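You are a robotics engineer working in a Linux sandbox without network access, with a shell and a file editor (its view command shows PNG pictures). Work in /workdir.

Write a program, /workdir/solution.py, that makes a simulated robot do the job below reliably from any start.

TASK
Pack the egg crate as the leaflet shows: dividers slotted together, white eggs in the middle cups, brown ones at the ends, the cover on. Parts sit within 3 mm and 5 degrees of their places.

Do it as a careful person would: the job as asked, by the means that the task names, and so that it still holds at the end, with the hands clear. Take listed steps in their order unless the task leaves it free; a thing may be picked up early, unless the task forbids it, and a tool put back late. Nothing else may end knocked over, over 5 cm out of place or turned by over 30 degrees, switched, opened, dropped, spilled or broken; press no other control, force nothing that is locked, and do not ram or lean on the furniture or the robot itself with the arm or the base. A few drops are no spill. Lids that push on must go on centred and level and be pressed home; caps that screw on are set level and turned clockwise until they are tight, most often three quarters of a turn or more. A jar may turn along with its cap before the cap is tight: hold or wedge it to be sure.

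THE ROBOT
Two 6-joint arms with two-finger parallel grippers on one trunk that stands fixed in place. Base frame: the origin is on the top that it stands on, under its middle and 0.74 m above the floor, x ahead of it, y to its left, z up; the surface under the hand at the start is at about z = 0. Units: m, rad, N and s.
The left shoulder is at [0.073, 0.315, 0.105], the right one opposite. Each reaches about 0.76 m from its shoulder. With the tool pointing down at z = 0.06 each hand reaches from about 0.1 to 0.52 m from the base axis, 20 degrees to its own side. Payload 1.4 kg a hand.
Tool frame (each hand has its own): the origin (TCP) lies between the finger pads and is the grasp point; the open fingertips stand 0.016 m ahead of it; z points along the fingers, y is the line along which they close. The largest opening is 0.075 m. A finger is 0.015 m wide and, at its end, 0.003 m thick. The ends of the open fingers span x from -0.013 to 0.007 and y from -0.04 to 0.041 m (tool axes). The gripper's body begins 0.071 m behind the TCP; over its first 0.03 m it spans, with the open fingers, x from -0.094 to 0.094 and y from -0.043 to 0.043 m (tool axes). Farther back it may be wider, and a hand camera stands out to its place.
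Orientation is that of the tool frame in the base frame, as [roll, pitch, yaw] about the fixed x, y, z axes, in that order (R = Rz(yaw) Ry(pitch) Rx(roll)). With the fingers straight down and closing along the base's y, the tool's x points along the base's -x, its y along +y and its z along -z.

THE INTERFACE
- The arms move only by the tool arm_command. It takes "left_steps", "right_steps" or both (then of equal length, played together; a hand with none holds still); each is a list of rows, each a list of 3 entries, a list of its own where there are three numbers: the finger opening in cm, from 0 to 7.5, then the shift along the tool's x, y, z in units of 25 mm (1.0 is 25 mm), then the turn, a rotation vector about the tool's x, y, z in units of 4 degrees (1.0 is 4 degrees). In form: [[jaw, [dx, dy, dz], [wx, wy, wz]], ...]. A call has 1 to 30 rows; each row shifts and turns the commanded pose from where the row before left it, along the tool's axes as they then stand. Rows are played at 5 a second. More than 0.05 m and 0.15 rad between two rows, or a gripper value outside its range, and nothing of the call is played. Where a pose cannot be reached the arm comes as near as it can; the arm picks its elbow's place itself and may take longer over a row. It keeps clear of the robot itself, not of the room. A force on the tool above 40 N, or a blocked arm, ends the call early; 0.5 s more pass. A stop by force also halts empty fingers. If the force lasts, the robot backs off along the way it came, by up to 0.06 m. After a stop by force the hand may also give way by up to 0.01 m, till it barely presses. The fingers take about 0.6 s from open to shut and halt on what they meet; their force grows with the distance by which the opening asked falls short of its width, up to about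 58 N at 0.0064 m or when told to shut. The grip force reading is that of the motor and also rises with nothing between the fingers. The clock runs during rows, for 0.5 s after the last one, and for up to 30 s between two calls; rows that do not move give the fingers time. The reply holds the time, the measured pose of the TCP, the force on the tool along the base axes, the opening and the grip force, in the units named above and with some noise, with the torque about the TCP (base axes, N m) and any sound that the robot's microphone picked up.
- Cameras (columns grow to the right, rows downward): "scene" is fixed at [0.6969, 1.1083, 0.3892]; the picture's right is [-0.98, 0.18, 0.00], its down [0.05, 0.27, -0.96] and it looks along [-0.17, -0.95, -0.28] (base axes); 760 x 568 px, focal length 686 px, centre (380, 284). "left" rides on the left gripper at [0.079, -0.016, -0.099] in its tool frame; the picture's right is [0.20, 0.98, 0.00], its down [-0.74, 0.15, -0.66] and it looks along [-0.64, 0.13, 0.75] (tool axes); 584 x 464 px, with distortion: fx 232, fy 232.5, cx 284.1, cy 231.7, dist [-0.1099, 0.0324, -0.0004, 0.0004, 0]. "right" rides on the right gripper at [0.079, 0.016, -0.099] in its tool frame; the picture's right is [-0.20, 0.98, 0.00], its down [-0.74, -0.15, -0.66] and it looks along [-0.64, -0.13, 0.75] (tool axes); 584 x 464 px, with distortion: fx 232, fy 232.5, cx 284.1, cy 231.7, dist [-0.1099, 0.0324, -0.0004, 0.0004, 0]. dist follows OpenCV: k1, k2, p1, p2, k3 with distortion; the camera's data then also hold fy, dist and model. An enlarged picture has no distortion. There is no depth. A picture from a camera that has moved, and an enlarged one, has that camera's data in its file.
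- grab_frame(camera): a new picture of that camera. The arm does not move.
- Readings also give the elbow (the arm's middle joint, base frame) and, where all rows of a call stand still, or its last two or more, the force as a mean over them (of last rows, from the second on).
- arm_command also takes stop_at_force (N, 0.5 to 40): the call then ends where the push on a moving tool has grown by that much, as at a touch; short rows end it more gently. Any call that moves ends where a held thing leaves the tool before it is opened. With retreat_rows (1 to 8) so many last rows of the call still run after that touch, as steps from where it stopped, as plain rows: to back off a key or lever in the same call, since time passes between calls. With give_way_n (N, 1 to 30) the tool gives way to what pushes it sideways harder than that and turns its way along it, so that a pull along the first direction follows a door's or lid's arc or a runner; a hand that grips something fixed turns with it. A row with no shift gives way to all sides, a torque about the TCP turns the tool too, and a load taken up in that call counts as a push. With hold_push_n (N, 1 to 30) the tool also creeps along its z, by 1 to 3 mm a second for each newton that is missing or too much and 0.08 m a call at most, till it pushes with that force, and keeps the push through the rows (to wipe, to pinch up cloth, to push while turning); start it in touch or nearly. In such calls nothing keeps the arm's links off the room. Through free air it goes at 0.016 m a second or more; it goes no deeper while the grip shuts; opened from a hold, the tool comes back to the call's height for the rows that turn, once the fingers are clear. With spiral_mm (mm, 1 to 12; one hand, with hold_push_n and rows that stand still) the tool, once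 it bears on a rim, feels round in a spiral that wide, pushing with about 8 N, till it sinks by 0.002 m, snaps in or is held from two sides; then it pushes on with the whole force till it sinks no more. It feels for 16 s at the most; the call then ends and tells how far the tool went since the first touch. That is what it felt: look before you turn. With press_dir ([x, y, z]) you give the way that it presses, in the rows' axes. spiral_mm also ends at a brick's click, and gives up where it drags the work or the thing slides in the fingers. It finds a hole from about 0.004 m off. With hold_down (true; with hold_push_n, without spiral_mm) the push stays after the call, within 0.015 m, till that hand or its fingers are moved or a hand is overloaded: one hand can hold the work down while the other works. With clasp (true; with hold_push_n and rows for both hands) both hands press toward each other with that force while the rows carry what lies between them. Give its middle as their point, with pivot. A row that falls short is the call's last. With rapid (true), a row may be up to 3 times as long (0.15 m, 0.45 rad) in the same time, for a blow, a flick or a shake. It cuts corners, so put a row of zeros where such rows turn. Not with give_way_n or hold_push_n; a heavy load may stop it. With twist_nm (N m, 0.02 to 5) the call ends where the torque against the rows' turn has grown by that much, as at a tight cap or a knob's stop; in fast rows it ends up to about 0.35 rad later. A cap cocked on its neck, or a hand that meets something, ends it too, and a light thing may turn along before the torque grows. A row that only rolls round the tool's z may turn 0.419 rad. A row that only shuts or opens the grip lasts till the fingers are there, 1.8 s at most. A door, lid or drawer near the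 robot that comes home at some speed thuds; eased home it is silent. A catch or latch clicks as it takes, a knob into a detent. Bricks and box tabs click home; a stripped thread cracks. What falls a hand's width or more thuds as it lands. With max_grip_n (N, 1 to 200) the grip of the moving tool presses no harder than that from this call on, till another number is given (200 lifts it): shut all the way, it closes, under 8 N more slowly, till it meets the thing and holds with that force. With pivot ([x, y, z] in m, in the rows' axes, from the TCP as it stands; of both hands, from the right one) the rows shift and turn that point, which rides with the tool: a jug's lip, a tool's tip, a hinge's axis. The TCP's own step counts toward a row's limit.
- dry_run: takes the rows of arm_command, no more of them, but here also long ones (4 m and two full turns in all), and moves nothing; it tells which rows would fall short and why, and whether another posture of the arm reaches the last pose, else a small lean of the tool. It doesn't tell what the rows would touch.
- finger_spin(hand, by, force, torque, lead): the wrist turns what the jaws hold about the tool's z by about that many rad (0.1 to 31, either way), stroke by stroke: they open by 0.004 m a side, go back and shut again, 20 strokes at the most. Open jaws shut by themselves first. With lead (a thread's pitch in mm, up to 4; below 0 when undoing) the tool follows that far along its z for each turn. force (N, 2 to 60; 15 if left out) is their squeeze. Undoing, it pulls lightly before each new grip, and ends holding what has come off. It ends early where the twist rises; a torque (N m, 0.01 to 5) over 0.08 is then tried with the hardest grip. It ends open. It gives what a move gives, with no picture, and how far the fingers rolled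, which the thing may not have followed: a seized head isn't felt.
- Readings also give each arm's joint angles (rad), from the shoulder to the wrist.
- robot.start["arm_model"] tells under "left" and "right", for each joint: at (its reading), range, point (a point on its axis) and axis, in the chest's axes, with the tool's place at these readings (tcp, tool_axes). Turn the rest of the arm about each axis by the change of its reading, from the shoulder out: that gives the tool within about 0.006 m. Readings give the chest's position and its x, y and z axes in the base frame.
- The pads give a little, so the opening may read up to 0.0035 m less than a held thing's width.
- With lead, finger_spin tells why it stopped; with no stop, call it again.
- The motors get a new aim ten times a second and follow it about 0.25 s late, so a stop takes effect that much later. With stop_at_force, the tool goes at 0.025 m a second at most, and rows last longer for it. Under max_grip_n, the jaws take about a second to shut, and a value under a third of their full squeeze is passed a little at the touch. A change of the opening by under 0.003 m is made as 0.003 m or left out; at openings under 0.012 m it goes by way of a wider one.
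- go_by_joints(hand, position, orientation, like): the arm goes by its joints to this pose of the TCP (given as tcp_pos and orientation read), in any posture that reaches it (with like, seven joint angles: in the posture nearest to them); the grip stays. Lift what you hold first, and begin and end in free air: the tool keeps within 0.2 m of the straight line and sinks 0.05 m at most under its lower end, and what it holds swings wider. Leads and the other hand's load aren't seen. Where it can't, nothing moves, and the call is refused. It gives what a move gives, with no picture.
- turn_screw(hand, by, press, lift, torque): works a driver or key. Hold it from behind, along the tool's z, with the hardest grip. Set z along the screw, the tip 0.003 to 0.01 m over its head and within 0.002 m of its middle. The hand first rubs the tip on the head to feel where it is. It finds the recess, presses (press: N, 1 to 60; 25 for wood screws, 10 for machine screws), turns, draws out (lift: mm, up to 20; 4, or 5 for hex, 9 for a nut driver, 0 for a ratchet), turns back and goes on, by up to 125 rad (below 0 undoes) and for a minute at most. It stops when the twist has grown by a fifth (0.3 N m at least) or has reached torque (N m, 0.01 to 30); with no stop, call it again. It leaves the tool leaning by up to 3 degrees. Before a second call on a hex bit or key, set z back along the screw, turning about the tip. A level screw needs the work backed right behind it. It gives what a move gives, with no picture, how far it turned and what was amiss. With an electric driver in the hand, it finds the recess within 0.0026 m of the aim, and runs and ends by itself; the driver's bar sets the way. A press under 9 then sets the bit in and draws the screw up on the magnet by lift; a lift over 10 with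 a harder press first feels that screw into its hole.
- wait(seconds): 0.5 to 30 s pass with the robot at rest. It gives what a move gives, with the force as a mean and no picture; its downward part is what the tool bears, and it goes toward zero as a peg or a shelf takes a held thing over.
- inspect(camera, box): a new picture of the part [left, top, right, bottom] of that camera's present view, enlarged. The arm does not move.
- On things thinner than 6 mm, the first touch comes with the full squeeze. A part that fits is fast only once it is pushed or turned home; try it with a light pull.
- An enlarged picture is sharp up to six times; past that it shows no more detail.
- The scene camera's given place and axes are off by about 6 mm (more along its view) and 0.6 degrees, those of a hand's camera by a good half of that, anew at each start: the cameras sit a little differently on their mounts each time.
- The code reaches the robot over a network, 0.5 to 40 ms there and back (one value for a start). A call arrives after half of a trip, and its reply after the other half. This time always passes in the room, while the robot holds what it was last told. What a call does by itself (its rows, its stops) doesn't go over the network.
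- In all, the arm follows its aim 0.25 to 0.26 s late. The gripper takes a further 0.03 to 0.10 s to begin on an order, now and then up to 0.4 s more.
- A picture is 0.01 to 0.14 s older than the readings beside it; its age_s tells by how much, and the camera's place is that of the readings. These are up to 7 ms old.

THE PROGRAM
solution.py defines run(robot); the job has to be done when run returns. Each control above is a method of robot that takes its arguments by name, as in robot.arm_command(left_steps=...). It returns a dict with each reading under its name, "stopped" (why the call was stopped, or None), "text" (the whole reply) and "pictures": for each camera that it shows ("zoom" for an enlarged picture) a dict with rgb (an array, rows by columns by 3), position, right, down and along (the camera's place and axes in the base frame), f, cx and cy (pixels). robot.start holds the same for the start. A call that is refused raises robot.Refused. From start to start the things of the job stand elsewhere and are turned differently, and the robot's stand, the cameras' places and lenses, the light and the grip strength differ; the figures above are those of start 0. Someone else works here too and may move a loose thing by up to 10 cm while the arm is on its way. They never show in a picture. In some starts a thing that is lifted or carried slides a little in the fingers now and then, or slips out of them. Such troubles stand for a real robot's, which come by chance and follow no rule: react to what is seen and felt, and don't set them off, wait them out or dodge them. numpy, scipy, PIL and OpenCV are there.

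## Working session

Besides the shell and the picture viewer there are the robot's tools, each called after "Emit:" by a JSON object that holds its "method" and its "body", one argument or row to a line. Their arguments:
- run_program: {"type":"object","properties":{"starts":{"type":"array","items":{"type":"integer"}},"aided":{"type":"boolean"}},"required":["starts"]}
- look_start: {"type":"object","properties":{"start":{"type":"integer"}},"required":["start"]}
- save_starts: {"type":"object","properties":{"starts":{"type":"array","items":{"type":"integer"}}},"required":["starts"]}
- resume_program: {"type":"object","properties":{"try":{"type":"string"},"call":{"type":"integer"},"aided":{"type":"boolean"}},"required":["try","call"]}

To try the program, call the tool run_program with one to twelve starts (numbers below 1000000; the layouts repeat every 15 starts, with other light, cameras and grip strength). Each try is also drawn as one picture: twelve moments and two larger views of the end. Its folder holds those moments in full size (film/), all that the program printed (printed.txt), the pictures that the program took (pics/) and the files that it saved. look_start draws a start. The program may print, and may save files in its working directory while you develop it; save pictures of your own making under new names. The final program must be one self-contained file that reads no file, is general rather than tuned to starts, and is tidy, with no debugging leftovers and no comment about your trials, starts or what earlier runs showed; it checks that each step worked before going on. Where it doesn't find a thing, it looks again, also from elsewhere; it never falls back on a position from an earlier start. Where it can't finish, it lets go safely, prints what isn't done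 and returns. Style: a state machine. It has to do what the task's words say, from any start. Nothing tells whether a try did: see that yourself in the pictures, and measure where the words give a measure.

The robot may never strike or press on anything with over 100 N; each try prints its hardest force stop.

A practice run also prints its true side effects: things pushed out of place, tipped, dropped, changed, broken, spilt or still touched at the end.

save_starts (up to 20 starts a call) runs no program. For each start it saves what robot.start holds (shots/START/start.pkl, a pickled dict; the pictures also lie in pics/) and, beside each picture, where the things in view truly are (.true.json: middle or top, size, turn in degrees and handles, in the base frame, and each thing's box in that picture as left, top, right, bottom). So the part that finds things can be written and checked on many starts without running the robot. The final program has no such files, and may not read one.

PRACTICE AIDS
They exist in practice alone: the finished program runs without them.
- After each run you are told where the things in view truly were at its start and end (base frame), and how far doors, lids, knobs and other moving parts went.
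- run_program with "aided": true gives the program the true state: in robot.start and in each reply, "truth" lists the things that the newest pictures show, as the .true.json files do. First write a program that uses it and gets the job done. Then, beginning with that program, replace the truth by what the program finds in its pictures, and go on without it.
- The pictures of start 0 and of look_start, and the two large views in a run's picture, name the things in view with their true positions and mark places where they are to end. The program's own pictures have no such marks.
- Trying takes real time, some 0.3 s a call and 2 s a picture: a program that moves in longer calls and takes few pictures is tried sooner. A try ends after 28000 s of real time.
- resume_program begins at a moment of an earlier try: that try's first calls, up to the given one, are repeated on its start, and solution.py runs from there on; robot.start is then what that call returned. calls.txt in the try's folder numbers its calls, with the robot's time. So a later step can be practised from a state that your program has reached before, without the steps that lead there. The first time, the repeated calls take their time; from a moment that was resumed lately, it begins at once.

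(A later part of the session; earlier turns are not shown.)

```bash
cd /workdir; ls; wc -l src/*; cat dev/sh.sh dev/sum.py dev/drop.py dev/job.py dev/hooks.py
```

```text
__pycache__
bak
dev
pics
runs
shots
solution.py
src
start0
v
    89 src/01_geom.py
   199 src/02_shape.py
   239 src/03_view.py
    86 src/04_parts.py
   130 src/05_robot.py
   139 src/06_map.py
   260 src/07_arm.py
   133 src/08_world.py
   103 src/09_find.py
   220 src/10_survey.py
   221 src/11_plan.py
   107 src/12_scout.py
   230 src/13_hands.py
   183 src/14_job.py
  2339 total
#!/bin/sh
# sh.sh run_dir from to [width]
awk -v a=$2 -v b=$3 '/^== /{c=$4+0} c>=a && c<=b' /workdir/runs/$1/log.txt | sed 's/^ *//; s/miss //; s/steer //; s/^see //' | grep -v -E "^(refined|count_eggs|find|confirm) " | cut -c1-${4:-100}
import sys,glob,re
# sum.py run [start] [-v]: short account of runs
a=[x for x in sys.argv[1:] if x!='-v']; V='-v' in sys.argv
for d in sorted(glob.glob(f'/workdir/runs/{int(a[0]):03d}_start{a[1] if len(a)>1 else "*"}'),key=lambda d:int(d.split('start')[1])):
    print('####',d.split('/')[-1]); L=open(d+'/log.txt').read().split('\n'); out=[]; insp=[]; steer=0; call=0
    for l in L:
        if l.startswith('=='):
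            call=l.split()[3]
            if steer>4: out.append(f'<{steer} pecks>')
            steer=0
            if insp: out.append('INSP '+' '.join(insp)); insp=[]
            if l.split()[1] in('drag','search') and call!='None': out.append(f'{l.split()[1].upper()}@{call}')
        elif 'steer' in l: steer+=1
        elif 'PLAN' in l:
            m=re.match(r' *PLAN (\w+) (\w+) at \[(.*?)\] (\w+) cost (\S+) tilt (\S+) -> (\w+) \[(.*?)\]',l); p=m[3].split(); q=m[8].split()
            odd=m[4] not in('BY_EDGE','BY_SHELL') or m[7] in('egg','spot') or m[2] in('brown','white') and abs(float(p[2])-38)>2.5
            out.append(f'{m[1][0].upper()}:{m[2]}/{m[6]}'+(f'({m[4][3:]} {float(p[0]):.0f},{float(p[1]):.0f},{float(p[2]):.0f}->{m[7]} {float(q[0]):.0f},{float(q[1]):.0f})' if odd else ''))
        elif 'INSP' in l:
            m=re.search(r'INSP (\w+).*tilt (\S+) \(est (\S+)\)',l)
            if m: insp.append(f'{m[1][0]}{m[2]}/{m[3]}')
        elif 'EXAM' in l:
            m=re.search(r'EXAM (\w+) (\w*) (\w+).*tilt (\S+) \(est (\S+)\)',l)
            if m: out.append(f'EXAM({m[1][0]},{m[2]},{m[3]},{m[4]}/{m[5]})')
        elif 'DROP' in l: out.append(l.strip())
        elif 'missing' in l: out.append('['+l.strip()[8:(200 if V or call=='None' else 8+l.strip()[8:].index(']')+1)]+']')
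        elif 'JUMP' in l: out.append('J:'+l.split()[1])
        elif re.search(r'Setback|!!|Error|sit well|Not done|packed',l): out.append(f'\n  *{call} {l.strip().replace('Setback: ','')[:70]}*')
    print(' '.join(out))

# injected drops
_lift=Hands.lift; _rng=np.random.default_rng(int(_tm.time()*1000)%100000); DROPS=dict(kinds=('white','brown'),p=0.45,most=6,n=0); CAP[0]=1200
def _dropping(self,arm,height):
    if arm.load is None or arm.load.name not in DROPS['kinds'] or _rng.random()>DROPS['p'] or DROPS['n']>=DROPS['most'] or _sys._getframe(1).f_code.co_name!='take': return _lift(self,arm,height)
    DROPS['n']+=1; h=_rng.uniform(42,59)*MM; goal=arm.hovering(arm.T,height+10*MM)[0]; d=gap(arm.read,arm.read_for(goal)); start=arm.aim
    side=np.r_[_rng.normal(size=2)*3*MM,0,0,0,0]
    aims=[nudged(start,(d+side)*s) for s in eased(8)]; aims+=aims[-1:]*2; rows=[]
    for aim in aims:
        s=inv(arm.aim)@aim; up=aim[2,3]-start[2,3]
        rows.append([(arm.width+12*MM)*100 if up>h else 0,(s[:3,3]/ROW_SHIFT).tolist(),(turn_vector(s[:3,:3])/ROW_TURN).tolist()]); arm.aim=aim
    arm.jaw=arm.width+12*MM
    r=arm.robot.arm_command(**{arm.name+'_steps':rows}); arm.take(r); arm.aim=arm.read if r['stopped'] else arm.aim
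    print('   DROP'); raise Setback(f'injected {DROPS["n"]}')
Hands.lift=_dropping

def _wrap(name):
    f=getattr(Job,name)
    def g(self):
        print(f'== {name} call {LAST.get("n")} cpu {_tm.process_time()-_T0:.0f}')
        if name=='recover': LAST['sb']=LAST.get('sb',0)+1
        st=set(self.survey.strays); r=f(self)
        if name=='search': print('   missing',self.survey.missing(),compare(self.world))
        if name=='choose' and r==self.take:
            p=self.plan; T=p.thing.T@p.hold
            print(f'   PLAN {p.arm.name} {p.thing.name} at {p.thing.at*1e3} {[k for k,v in globals().items() if v is p.handling][0]} cost {p.cost:.2f} tilt {angle(T[:3,2],-Z)/DEG:.0f} -> {p.place.kind} {p.place.T[:3,3]*1e3}')
        if name in('put','take'): print('   ',self.plan.thing.name,_near(self.plan.thing))
        if name=='examine':
            for t in self.world.named(*EGG_COUNT):
                if t in st and t not in self.survey.strays: print('   EXAM',t.name,getattr(t.holder,'name',''),t.place and t.place.kind,_near(t))
        if name=='inspect':
            for t in self.world.contents(self.world.crate): print('   INSP',t.name,t.place and fmt(gap(np.eye(4),inv(t.place.T)@t.T)),_near(t))
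        return r
    setattr(Job,name,g)
_T0=_tm.process_time()
for _n in ('search','choose','take','put','drag','examine','inspect','recover','retire'): _wrap(_n)
_steer=Hands.steer
def _steer2(self,arm,miss,drop):
    print(f'      steer z {arm.load.at[2]*1e3:.1f} miss {fmt(miss)} drop {drop*1e3:.1f} Fz {arm.force[2]}')
    return _steer(self,arm,miss,drop)
Hands.steer=_steer2
_grip=Arm.grip
def _grip2(self,*a):
    _grip(self,*a); print(f'      grip {a} -> {self.width*1e3:.1f} {self.squeeze}')
Arm.grip=_grip2
_look=Hands.look
def _look2(self,camera,*things,**k):
    try: _look(self,camera,*things,**k)
    finally:
        w=self.world; c=[x for x in _truth() if 'egg crate' in x['name']]
        for a in w.arms:
            if a.load and c and w.crate in things:
                th=a.load; mid=apply(th.T,(th.shape.corners.min(0)+th.shape.corners.max(0))/2)
                key={'long':'long div','short':'short div'}.get(th.name,th.name); xs=[x for x in _truth() if key in x['name']]
                if xs:
                    x=min(xs,key=lambda x:np.linalg.norm(mid-x['centre'])); C=truth_T(c[0],CRATE_FEET)
                    if C[:3,0]@w.crate.T[:3,0]<0: C=C@flat(0,0,math.pi)
                    d=apply(inv(w.crate.T),mid)-apply(inv(C),x['centre'])
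                    print(f"   HELD {th.name} est-true {d*1e3} yaw {math.remainder((yaw_of(th.T)-yaw_of(w.crate.T))/DEG-x['yaw']+c[0]['yaw'],180):.1f} tilt {x.get('tilt')}/{angle(th.T[:3,2],Z)/DEG:.1f}")
Hands.look=_look2
SAVE[:]=[1,'long','short','cover']; VERB[0]=0
def _body(robot):
    job=Job(robot)
    try: job.run()
    except Exception:
        import traceback; print(traceback.format_exc()); _bi.print(traceback.format_exc()[-600:])
    _bi.print(f'setbacks {LAST.get("sb",0)} reseats {job.reseats} open {[g.kind for g in job.open_goals()]} calls {LAST.get("n")} cpu {_tm.process_time()-_T0:.0f}')
run=dev_run(_body)


# ======== DEV HOOKS
import pickle as _pk, time as _tm
np.set_printoptions(precision=2,suppress=True,linewidth=170)
def fmt(d): return '('+' '.join(f'{x*1e3:.1f}' for x in d[:3])+' | '+' '.join(f'{x/DEG:.2f}' for x in d[3:])+')'
def truth_T(th,z=0): return flat(th['centre'][0],th['centre'][1],th['yaw']*DEG,z)
import builtins as _bi
_LOG=open('log.txt','w')
def print(*a,**k): _bi.print(*a,**k,file=_LOG,flush=True)
_N=[0]; OBS=[]; CASES=[]; LAST={}
import sys as _sys, types as _ty
_m=_ty.ModuleType('sol'); _sys.modules['sol']=_m
for _c in (Shape,EggShape,Group,Body): _c.__module__='sol'; setattr(_m,_c.__name__,_c)
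_vinit=View.__init__
def _vinit2(self,picture): _vinit(self,picture); self.picture=picture; self.truth=LAST.get('truth')
View.__init__=_vinit2
CAP=[600]
class Spy:
    def __init__(s,r): s.r=r; s.start=r.start; s.Refused=r.Refused; s.n=0
    def __getattr__(s,k):
        def f(**a):
            if s.n>CAP[0]: raise RuntimeError('call cap')
            out=getattr(s.r,k)(**a); s.n+=1; LAST['n']=s.n
            if out.get('truth'): LAST['any']=out['truth']
            if out.get('pictures'): LAST['truth']=out.get('truth')
            for key in out:
                if any(x in key for x in('sound','heard','reach','short','microphone')): print('   !!',key,out[key])
            return out
        return f
def true_things(name=''):
    t=LAST.get('truth') or []
    t=t['things'] if isinstance(t,dict) else t
    return [x for x in t if name in x['name']]
def dev_run(body):
    def run(robot):
        t=robot.start.get('truth'); ALL['start']=(t['things'] if isinstance(t,dict) and 'things' in t else t['scene']['things'] if isinstance(t,dict) else t)
        try: body(Spy(robot))
        finally: _pk.dump(OBS,open('obs.pkl','wb')); _pk.dump(CASES,open('cases.pkl','wb'))
    return run
def _draw(view,body,others):
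    e=Edges(view,body,others)
    if not hasattr(view,'canvas'): view.canvas=view.rgb.copy()
    if not len(e): return
    px=view.project(apply(body.T,e.points)); f,m=e.search(body.T,1.5,0.6)
    for p,q,mm_ in zip(px,f,m):
        ok=mm_>0.4 and np.linalg.norm(p-q)<1.05
        cv2.circle(view.canvas,(int(p[0]*16),int(p[1]*16)),11,(0,255,0) if ok else (255,0,0),-1,cv2.LINE_AA,4)
def _name(shape):
    for k,v in SHAPES.items():
        if v is shape: return k
    return 'G:'+_name(shape.bodies[0].shape) if isinstance(shape,Group) else 'hand'
_sp=search_pose; SAVE=[1]
def search_pose(view,body,doubt,others=()):
    fit=_sp(view,body,doubt,others)
    if not hasattr(view,'n'): _N[0]+=1; view.n=_N[0]
    who=_sys._getframe(1).f_code.co_name
    if who!='search': print(f'     {who} v{view.n} {view.camera.name} {_name(body.shape)} at {fit.T[:3,3]*1e3} s{fit.support:.2f} n{fit.count}'+(f' axis {fit.T[:3,2]}' if who=='refined' else ''))
    if who in('confirm','count_eggs','refined') and fit.support>.4 or not hasattr(view,'canvas'):
        _draw(view,Body(body.shape,fit.T),others) if who!='search' else setattr(view,'canvas',view.rgb.copy()); cv2.imwrite(f'v{view.n:03d}.jpg',view.canvas[...,::-1],[1,92])
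    return fit
_search=World.search
def _search2(self,view,frame,extra=0.0):
    fit=_search(self,view,frame,extra)
    b=frame.body()
    print(f'   see v{view.n} {view.camera.name} {frame.name}{" wide" if np.any(extra) else ""}: s{fit.support:.2f} n{fit.count} {fmt(gap(b.T,fit.T))}')
    _draw(view,Body(b.shape,fit.T),self.occluders(view,frame))
    cv2.imwrite(f'v{view.n:03d}.jpg',view.canvas[...,::-1],[1,92])
    if view.camera.name!='scene' and fit.info is not None and frame in self.large and frame.holder is Table or frame in self.arms and fit.info is not None:
        a=view.camera.arm; OBS.append(dict(n=view.n,arm=a.name,read=a.read.copy(),aim=a.aim.copy(),given=view.camera.given,mount=view.camera.mount.value.copy(),load=a.load and a.load.name,name=frame.name,rel=inv(view.T)@fit.T,info=turned(fit.info,view.T[:3,:3].T),s=fit.support,count=fit.count,truth=[t for t in (LAST.get('any') or []) if 'crate' in t['name'] or 'leaflet' in t['name']]))
    if SAVE[0] and frame.name in SAVE: CASES.append(dict(n=view.n,cam=view.camera.name,pic=view.picture,VT=view.T.copy(),name=frame.name,body=b,fit=fit.T,s=fit.support,doubt=self.chart.doubt(frame,view.camera)+extra,others=self.occluders(view,frame),held=getattr(frame,'holder',None) in self.arms,truth=getattr(view,'truth',None)))
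    return fit
World.search=_search2
_loosen=Thing.loosen
def _loosen2(self,doubt):
    if _sys._getframe(1).f_code.co_name=='accept': print('   JUMP',self.name)
    _loosen(self,doubt)
Thing.loosen=_loosen2
_aloosen=Arm.loosen
def _aloosen2(self,d): print('   JUMP hand'); _aloosen(self,d)
Arm.loosen=_aloosen2
ALL={}
def compare(w):
    t=list(ALL.get('start') or []); out=[]
    for th in w.things:
        if not th.known or th.name in('board','rack') or th.holder is w.rack and th.name=='short': continue
        key={'long':'long div','short':'short div','crate':'egg crate','egg':'hen'}.get(th.name,th.name)
        c=[x for x in t if key in x['name']]
        if not c: out.append(th.name+'?'); continue
        x=min(c,key=lambda x:np.linalg.norm(th.at[:2]-x['centre'][:2])); d=np.linalg.norm(th.at[:2]-x['centre'][:2])*1e3
        if th.name in EGGS: out.append(f"{th.name[0]}{d:.0f}"+('' if th.place else f"(tilt {angle(th.T[:3,2],Z)/DEG:.0f}/{x.get('tilt')} h{math.atan2(th.T[1,2],th.T[0,2])/DEG:.0f})"))
        else: out.append(f"{th.name[:4]} {d:.0f}/{math.remainder(yaw_of(th.T)/DEG-x['yaw'],180):.1f}")
    return ' '.join(out)
_play=Arm.play
VERB=[1]
def _play2(self,aims,**o):
    try: _play(self,aims,**o)
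    finally:
        if VERB[0]: print(f'      {self.name[0]} {len(aims)}r at {self.at*1e3} lag {fmt(gap(self.read,self.aim))} F{self.force} w{self.width*1e3:.1f} g{self.squeeze}')
Arm.play=_play2

_glance=Hands.glance
def _glance2(self,egg):
    a=angle(egg.T[:3,2],Z)/DEG; _glance(self,egg); print(f'   GLANCE {a:.1f} ->',_near(egg))
Hands.glance=_glance2

def _truth():
    t=LAST.get('any') or []
    return t['things'] if isinstance(t,dict) else t
def _near(thing):
    mid=apply(thing.T,(thing.shape.corners.min(0)+thing.shape.corners.max(0))/2)
    key={'long':'long div','short':'short div','crate':'egg crate','egg':'hen'}.get(thing.name,thing.name)
    c=[x for x in _truth() if key in x['name']]
    if not c: return ''
    x=min(c,key=lambda x:np.linalg.norm(mid-x['centre']))
    return f"TRUE d{(mid-x['centre'])*1e3} tilt {x.get('tilt')} (est {angle(thing.T[:3,2],Z)/DEG:.1f})"
```

```bash
cd /workdir; cat src/05_robot* src/07_arm*
```

```text
# ---------------------------------------------------------------- the robot's build

SIDES = {"left": 1, "right": -1}
SHOULDER = mm(60, 300, 105)
SHOULDER_OFFSET, UPPER_ARM, FOREARM, WRIST_LINK = mm(20, 264, 252.2, 74)
CRANK = 0.2402
WRIST = mm(-44, 0, -166.3)
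# Joints: swing, shoulder, elbow, wrist pitch, wrist bend, roll.
JOINT_LOW = np.array([-2.5, -1.536, 0.17, -1.536, -1.536, -2.059])
JOINT_HIGH = np.array([2.5, 2.059, 2.814, 1.536, 1.536, 2.059])
# With the elbow straighter than this, the hand is slow to come to rest where its readings say.
STRETCHED = 0.45
SAG_PER_METRE = np.array([[0, 1.5, 0, 0, 0, 0], [0, 1.5, 2, 0, 0, 0], [0, 1.5, 2, 2.5, 0, 0]]) * DEG
STAND_TILT = -1.1 * DEG
WIDEST = 75 * MM
TIP = 16 * MM
# Cross-sections of a finger: z, then its span in x and in y from the pad's face.
FINGER_LEVELS = mm((16, -7.1, 5.3, 0, 2.7), (-11.1, -29.3, 6, 0.6, 7.3), (-50.7, -63.1, 6.7, 3.3, 23.6))


def shoulder(side):
    return SHOULDER * (1, side, 1)


def inverse_kinematics(T, side):
    """Joint angles for tool poses; out of reach, the elbow is beyond its limits."""
    x, z = T[..., :3, 0], T[..., :3, 2]
    wrist = T[..., :3, 3] + T[..., :3, :3] @ WRIST - shoulder(side)
    heading = np.arctan2(wrist[..., 1], wrist[..., 0])
    out = np.stack([np.cos(heading), np.sin(heading), 0 * heading], -1)
    bend = np.arcsin(np.clip((z * np.cross(Z, out)).sum(-1), -1, 1))
    pitch = np.arctan2((z * out).sum(-1), z[..., 2]) % (2 * math.pi)
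    r = np.hypot(wrist[..., 0], wrist[..., 1]) - SHOULDER_OFFSET - WRIST_LINK * np.sin(pitch)
    h = wrist[..., 2] - WRIST_LINK * np.cos(pitch)
    cosine = (r * r + h * h - UPPER_ARM ** 2 - FOREARM ** 2) / (2 * UPPER_ARM * FOREARM)
    elbow = np.arccos(np.clip(cosine, -1, 1))
    lift = np.arctan2(r, h) - np.arctan2(FOREARM * np.sin(elbow), UPPER_ARM + FOREARM * np.cos(elbow))
    x0 = out * np.cos(pitch)[..., None] - Z * np.sin(pitch)[..., None]
    roll = np.arctan2((np.cross(x0, x) * z).sum(-1), (x0 * x).sum(-1))
    return np.stack([heading, lift, elbow, pitch - lift - elbow - CRANK, bend, roll], -1)


def forward_kinematics(q, side):
    """Tool poses for joint angles, and the corners of the arm from the shoulder to the wrist."""
    heading, lift, elbow, pitch, bend, roll = np.moveaxis(np.asarray(q)[..., None], -2, 0)
    pitch = pitch + lift + elbow + CRANK
    out = X * np.cos(heading) + Y * np.sin(heading)
    joints = [shoulder(side) + SHOULDER_OFFSET * out]
    links = ((UPPER_ARM, lift), (FOREARM * math.sin(CRANK), lift + elbow + CRANK - math.pi / 2),
             (FOREARM * math.cos(CRANK), lift + elbow + CRANK), (WRIST_LINK, pitch))
    for length, slope in links:
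        joints.append(joints[-1] + length * (out * np.sin(slope) + Z * np.cos(slope)))
    z = (out * np.sin(pitch) + Z * np.cos(pitch)) * np.cos(bend) + np.cross(Z, out) * np.sin(bend)
    x0 = out * np.cos(pitch) - Z * np.sin(pitch)
    x = x0 * np.cos(roll) + np.cross(z, x0) * np.sin(roll)
    T = np.zeros(x.shape[:-1] + (4, 4))
    T[..., :3, :3], T[..., 3, 3] = np.stack([x, np.cross(z, x), z], -1), 1
    T[..., :3, 3] = joints[-1] - T[..., :3, :3] @ WRIST
    return T, np.stack(joints, -2)


def slack(q):
    """How far the joints are from their nearest limit; negative out of reach."""
    return np.minimum(q - JOINT_LOW, JOINT_HIGH - q).min(-1)


def leaned(tools, pivots, side, strained, leans):
    """Tool poses leaned outward about their pivots, by one angle after the other while they are `strained`."""
    axes, result = unit(np.cross(tools[:, :3, 3] - shoulder(side), Z)), tools.copy()
    for lean in leans:
        some = np.flatnonzero(strained(result))
        if not len(some):
            break
        R = turn(axes[some] * lean)
        result[some, :3, :3] = R @ tools[some, :3, :3]
        result[some, :3, 3] = np.einsum("nij,nj->ni", R, (tools[:, :3, 3] - pivots)[some]) + pivots[some]
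    return result


def sag(q):
    """How far the joints give under the arm's weight, unseen by their readings."""
    slopes = np.cumsum(q[..., 1:4], -1) + (0, 0, CRANK)
    return (np.sin(slopes) * (UPPER_ARM, FOREARM, 130 * MM)) @ SAG_PER_METRE


@functools.lru_cache(maxsize=64)
def hand_shape(width, side):
    """The gripper at this opening; only the fingers carry edge points."""
    shape, half = Shape(), width / 2
    for s in (-1, 1):
        for levels in zip(FINGER_LEVELS, FINGER_LEVELS[1:]):
            shape.hull([(x, s * (half + y), z) for z, x0, x1, y0, y1 in levels for x in (x0, x1) for y in (y0, y1)],
                       HAND, 2 * MM)
        shape.box(mm(-90, 14), s * np.array([0, half + 28 * MM]), mm(-72, -52), HAND, 0)
    shape.box(mm(-94, 14), mm(-48, 48), mm(-96, -72), HAND, 0)
    shape.box(mm(-78, -10), mm(-36, 36), mm(-136, -96), HAND, 0)
    shape.box(mm(-120, -10), mm(-36, 36), mm(-200, -136), HAND, 0)
    return shape.box(mm(82, 106), mm(-14, 14) - side * 16 * MM, mm(-130, -103), HAND, 0)


@functools.lru_cache(maxsize=64)
def hand_points(width, side):
    """Points over the gripper's surface, closest at the fingertips."""
    points = []
    for z in mm(16, 11, 5, -2, -11, -24, -37, -50.7):
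        x0, x1, y0, y1 = (np.interp(-z, -FINGER_LEVELS[:, 0], FINGER_LEVELS[:, k]) for k in range(1, 5))
        points += [(x, s * (width / 2 + y), z) for x in np.linspace(x0, x1, 4) for y in (y0, y1) for s in (-1, 1)]
    ys = np.linspace(-1, 1, 5)
    points += itertools.product(np.linspace(-90, 14, 5) * MM, ys * (width / 2 + 28 * MM), mm(-54, -72))
    points += itertools.product(np.linspace(-94, 14, 3) * MM, ys[::2] * 48 * MM, mm(-74, -98))
    points += itertools.product(mm(-124, -65, -4), mm(-42, 42), mm(-134, -200))
    points += itertools.product(mm(20, 50, 76, 94, 112), mm(-19, 0, 19) - side * 16 * MM, mm(-134, -92))
    return np.array(points)


def limb(a, b, radius):
    """An eight-sided bar from a to b."""
    ring = [(radius * math.cos(t), radius * math.sin(t)) for t in np.arange(8) * math.pi / 4]
    ends = (-0.6 * radius, np.linalg.norm(b - a) + 0.6 * radius)
    return Body(Shape().hull([(x, y, z) for x, y in ring for z in ends], HAND, 0), pose(swing(Z, b - a), a))


LIMB_RADIUS = 42 * MM
TRUNK = [limb(mm(0, 0, 0), mm(0, 0, 45), 50 * MM), limb(mm(0, 0, 70), mm(-170, 0, 540), 30 * MM)]
TRUNK += [limb(shoulder(side) * (1, 1, 0), shoulder(side), 55 * MM) for side in SIDES.values()]
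# The robot itself keeps its arms well apart; this is the room that each takes up when it stands aside.
ARM_SPACING = 20 * MM
PARKED = {side: limb(shoulder(side), shoulder(side) + Z * UPPER_ARM, 90 * MM) for side in SIDES.values()}


# ---------------------------------------------------------------- the arms

ROW_SHIFT, ROW_TURN = 25 * MM, 4 * DEG
JOINT_DOUBT = np.diag((np.array([0.8, 0.7, 0.8, 2.3, 1.3, 1.3]) * DEG) ** 2)
POSTURE_DOUBT = spread(1.5 * MM, 0.4 * DEG)
PLAY = spread(0.3 * MM, 0.1 * DEG)


class Setback(Exception):
    """A step didn't work; the job looks at how things stand and tries again."""


def key_width(width):
    return round(width / (0.5 * MM)) * 0.5 * MM


def distance_between(A, B):
    d = gap(A, B)
    return math.hypot(np.linalg.norm(d[:3]), 0.25 * np.linalg.norm(d[3:]))


def eased(count):
    """Shares of a way for so many rows, slow at both ends."""
    speed = np.minimum(np.minimum(np.arange(count) + 0.5, count - np.arange(count) - 0.5), 2.0)
    return np.cumsum(speed) / speed.sum()


class HandCamera:
    """The camera on a gripper. Its mount is found from where the fingers show."""

    def __init__(self, arm, chart, picture):
        self.arm, self.name, self.whole = arm, arm.name, View(picture)
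        self.given = inv(arm.read) @ self.whole.T
        self.mount = chart.add(self.given, spread(mm(3.5, 2.5, 4), 0.35 * DEG))
        self.estimates = [self.mount, *arm.estimates]

    @property
    def T(self):
        return self.arm.T @ self.mount.value

    def took(self, view):
        self.arm.read = view.T @ inv(self.given)
        self.arm.drift()
        view.camera, view.T = self, self.T
        return view


class Arm:
    """One arm: `aim` is the pose commanded, `read` the pose read and `T` the true pose as far as it is known."""
    known = True

    def __init__(self, robot, chart, name):
        self.robot, self.chart, self.name, self.side = robot, chart, name, SIDES[name]
        self.take(robot.start)
        self.aim = self.home = self.last_seen = self.read
        self.jaw, self.load, self.way_back = WIDEST, None, []
        self.stand = chart.add(pose(turn(Y * STAND_TILT), shoulder(self.side)), spread(2 * MM, np.array([0.3, 0.6, 0.1]) * DEG))
        self.offsets = chart.add(np.zeros(6), JOINT_DOUBT)
        self.varying = chart.add(np.eye(4), POSTURE_DOUBT)
        self.estimates = [self.stand, self.offsets, self.varying]
        self.camera = HandCamera(self, chart, robot.start["pictures"][name])

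    def take(self, reply):
        R = Rotation.from_euler("xyz", reply[f"{self.name}_orientation"]).as_matrix()
        self.read = pose(R, reply[f"{self.name}_tcp_pos"])
        self.width, self.squeeze = reply[f"{self.name}_grip_width"], reply[f"{self.name}_grasp_force"]
        self.force = np.array(reply[f"{self.name}_ft_force"])

    def true_for(self, read):
        q = inverse_kinematics(read, self.side)
        T = self.stand.value @ pose(p=-shoulder(self.side)) @ self.rejointed(read, q, q + self.offsets.value + sag(q))
        T[..., :3, :3] = self.varying.value[:3, :3] @ T[..., :3, :3]
        T[..., :3, 3] += self.varying.value[:3, 3]
        return T

    def solve(self, true):
        """For true tool poses: the poses on a level stand, their joint angles, and the readings of those joints."""
        T = np.array(true)
        T[..., :3, :3] = self.varying.value[:3, :3].T @ T[..., :3, :3]
        T[..., :3, 3] -= self.varying.value[:3, 3]
        T = pose(p=shoulder(self.side)) @ inv(self.stand.value) @ T
        q = inverse_kinematics(T, self.side)
        return T, q, q - self.offsets.value - sag(q - self.offsets.value)

    def rejointed(self, T, old, new):
        return forward_kinematics(new, self.side)[0] @ np.linalg.inv(forward_kinematics(old, self.side)[0]) @ T

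    def read_for(self, true):
        return self.rejointed(*self.solve(true))

    @property
    def T(self):
        return self.true_for(self.read)

    @property
    def at(self):
        return self.T[:3, 3]

    def joints(self, true):
        """The joint readings for true tool poses; a straight elbow stays so."""
        _, q, readings = self.solve(true)
        return np.where(q[..., 2:3] > 0, readings, q)

    def hovering(self, tools, height, pivot=None):
        """True tool poses raised by a height, and leaned outward about the pivot as far as the joints need it."""
        def strained(T):
            q = self.joints(T)
            return (slack(q) < 0.05) | (q[:, 2] < STRETCHED)

        tools = pose(p=Z * height) @ tools.reshape(-1, 4, 4)
        pivots = tools[:, :3, 3] if pivot is None else np.tile(pivot + Z * height, (len(tools), 1))
        return leaned(tools, pivots, self.side, strained, np.arange(1.5 * DEG, height * 0.25 * DEG / MM, 1.5 * DEG))

    def drift(self):
        """The part of the hand's error that goes with the posture is forgotten as the arm moves on."""
        way = distance_between(self.last_seen, self.read)
        if way > 0.3 * MM:
            share = math.exp(-0.5 * (way / 0.22) ** 2)
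            self.varying.value = between(np.eye(4), self.varying.value, share)
            self.chart.fade(self.varying, share, (1 - share ** 2) * POSTURE_DOUBT + PLAY)
            self.last_seen = self.read

    def loosen(self, doubt):
        self.chart.fade(self.varying, 1, doubt)

    def body(self):
        return Body(hand_shape(key_width(self.width), self.side), self.T)

    def bodies(self, spacing=0.0):
        corners = forward_kinematics(inverse_kinematics(self.read, self.side), self.side)[1]
        return [self.body(), *(limb(a, b, LIMB_RADIUS + spacing) for a, b in zip(corners, corners[1:]))]

    # ---- moving

    def playable(self, aims):
        """These aims within the joints' limits, and with more rows where the elbow is nearly straight."""
        def strained(T):
            q = inverse_kinematics(T, self.side)
            return (q[:, 2] < 0.1) | (q[:, 3] > JOINT_HIGH[3] - 0.01)

        aims = np.array(aims)
        path = np.array([self.aim, *leaned(aims, aims[:, :3, 3], self.side, strained, np.arange(1, 30) * 0.5 * DEG)])
        elbow, rows = np.maximum(inverse_kinematics(path, self.side)[:, 2], JOINT_LOW[2]), []
        for a, b, stretch in zip(path, path[1:], np.diff(1 / elbow)):
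            count = math.ceil(max(abs(stretch) / 0.12, distance_between(a, b) / (36 * MM), 1))
            rows += [between(a, b, (k + 1) / count) for k in range(count)]
        return rows + rows[-1:] * (4 if elbow[-4:].min() < STRETCHED else 0)

    def play(self, aims, **options):
        """Plays a row for each pose."""
        start, aims = self.aim, self.playable(aims)
        for first in range(0, len(aims), 30):
            rows = []
            for aim in aims[first:first + 30]:
                step = inv(self.aim) @ aim
                rows.append([self.jaw * 100, (step[:3, 3] / ROW_SHIFT).tolist(),
                             (turn_vector(step[:3, :3]) / ROW_TURN).tolist()])
                self.aim = aim
            reply = self.robot.arm_command(**{f"{self.name}_steps": rows}, **options)
            self.take(reply)
            if reply["stopped"] or "out of reach" in reply["text"] or distance_between(self.aim, self.read) > 40 * MM:
                reached = np.argmin([distance_between(aim, self.read) for aim in aims])
                self.aim, self.way_back = self.read, [] if reply["stopped"] else [start, *aims][reached::-1][:6]
                raise Setback(f"the {self.name} arm stopped: {reply['stopped'] or 'it fell short'}")

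    def back_off(self):
        """Goes back a little along a way on which the arm fell short; tells whether there was one."""
        way, self.way_back = self.way_back, []
        if way:
            self.play(way + way[-1:])
        return bool(way)

    def shift(self, d, pace=20 * MM):
        """Shifts and turns the hand along a straight line, by the base axes."""
        way = max(np.linalg.norm(d[:3]) / pace, np.linalg.norm(d[3:]) / min(4 * pace, 0.12))
        count = math.ceil(way) + (2 if way > 1 else 0)
        start = self.aim
        self.play([nudged(start, d * share) for share in eased(max(count, 1))] + [nudged(start, d)])

    def rise(self, height, pace=20 * MM):
        self.shift(np.r_[0, 0, height, 0, 0, 0], pace)

    def move(self, goal, pace=20 * MM):
        self.shift(gap(self.read, self.read_for(goal)), pace)

    def settle(self, goal, shift=0.8 * MM, tilt=0.4 * DEG, tries=5):
        """Works against friction and sag until the hand is at the goal; tells whether it got there."""
        for attempt in range(tries + 1):
            miss = gap(self.read, self.read_for(goal))
            if np.linalg.norm(miss[:3]) < shift and np.linalg.norm(miss[3:]) < tilt:
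                return True
            if attempt == tries or np.linalg.norm(gap(self.read, self.aim)[:3]) > 15 * MM:
                return False
            self.shift(miss)

    def grip(self, width, force=200):
        self.jaw = width
        self.play([self.aim], max_grip_n=force)

    # ---- keeping clear

    def clearance(self, tools, width, bodies, load=None, cap=35 * MM, table=True):
        """For each true tool pose, how far the hand, the arm and these points of a load stay from the bodies."""
        points = hand_points(key_width(width), self.side)
        points = points if load is None else np.vstack([points, load])
        points = points @ tools[:, :3, :3].swapaxes(1, 2) + tools[:, None, :3, 3]
        corners = forward_kinematics(self.joints(tools), self.side)[1]
        arm = np.concatenate([corners[:, 1:], *(corners[:, 2:3] * k + corners[:, 3:4] * (1 - k) for k in (0.25, 0.5, 0.75))], 1)
        result = np.full(len(tools), cap)
        if table:
            result = np.minimum(np.minimum(points[..., 2].min(1), arm[..., 2].min(1) - LIMB_RADIUS), cap)
        for body in bodies:
            result = np.minimum(result, body.distance(points, cap).min(1))
            result = np.minimum(result, body.distance(arm, cap + LIMB_RADIUS).min(1) - LIMB_RADIUS)
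        return result

    def load_points(self):
        if self.load is not None:
            points = self.load.shape.points
            return apply(self.load.offset, points[::len(points) // 250 + 1])

    def routes(self, start, goal):
        """Lists of postures that lead from one to the other, the short ones first."""
        def raised(q):
            T = forward_kinematics(q, self.side)[0]
            lifted = [inverse_kinematics(shifted(T, Z * h), self.side) for h in mm(25, 50, 90)]
            return lifted + [q + (0, -up, fold, pitch, 0, 0) for up, fold, pitch in
                             ((0.15, 0, 0), (0.3, 0, 0), (0.3, 0.2, 0.2), (0.55, 0.2, 0), (0.8, 0.6, 0), (1.0, 0.5, -0.3))]

        def usable(postures):
            return [[]] + [[q] for q in postures if slack(q) > 0.02]

        routes = [[start, *a, *b, goal] for a in usable(raised(start)) for b in usable(raised(goal))]
        routes += [[start, *a, goal] for a in usable(raised((start + goal) / 2))[1:]]
        routes += [[start, *a, *b, goal] for a, b in zip(*(usable(q + DRAWS[k::8] * 0.35 - (0, 0.3, 0, 0, 0, 0))
                                                           for k, q in enumerate((start, goal))))]
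        return sorted(routes, key=lambda route: np.linalg.norm(np.diff(route, axis=0) * (1, 1.3, 1, 0.5, 0.4, 0.3), axis=1).sum())

    def travel(self, goal, bodies, margin=30 * MM, pace=32 * MM):
        """Goes to a true pose along a way that keeps clear of the bodies; tells whether there is one."""
        start, end = inverse_kinematics(self.read, self.side), self.joints(goal)
        if min(slack(start) + 0.2, slack(end)) < 0:
            return False
        for route in self.routes(start, end):
            postures = np.vstack([start, *(np.linspace(a, b, math.ceil(np.abs(b - a).max() / 0.025) + 2)[1:]
                                           for a, b in zip(route, route[1:]))])
            tools = forward_kinematics(postures, self.side)[0]
            turns = np.linalg.norm(turn_vector(tools[1:, :3, :3] @ tools[:-1, :3, :3].swapaxes(1, 2)), axis=1)
            way = np.r_[0, np.cumsum(np.maximum(np.linalg.norm(np.diff(tools[:, :3, 3], axis=0), axis=1), 0.3 * turns))]
            room = self.clearance(self.true_for(tools), max(self.width, self.jaw), bodies, self.load_points())
            need = np.minimum(room[0] + 0.2 * way, room[-1] + 0.2 * (way[-1] - way)) - 2 * MM
            if (room >= np.minimum(need, margin)).all():
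                stops = eased(math.ceil(way[-1] / pace) + 2) * way[-1]
                aims = forward_kinematics(np.column_stack([np.interp(stops, way, q) for q in postures.T]), self.side)[0]
                lag = gap(self.read, self.aim)
                self.play([nudged(aim, lag * max(0, 0.75 - k / 4)) for k, aim in enumerate(aims)] + [aims[-1]])
                return True
        return False
```

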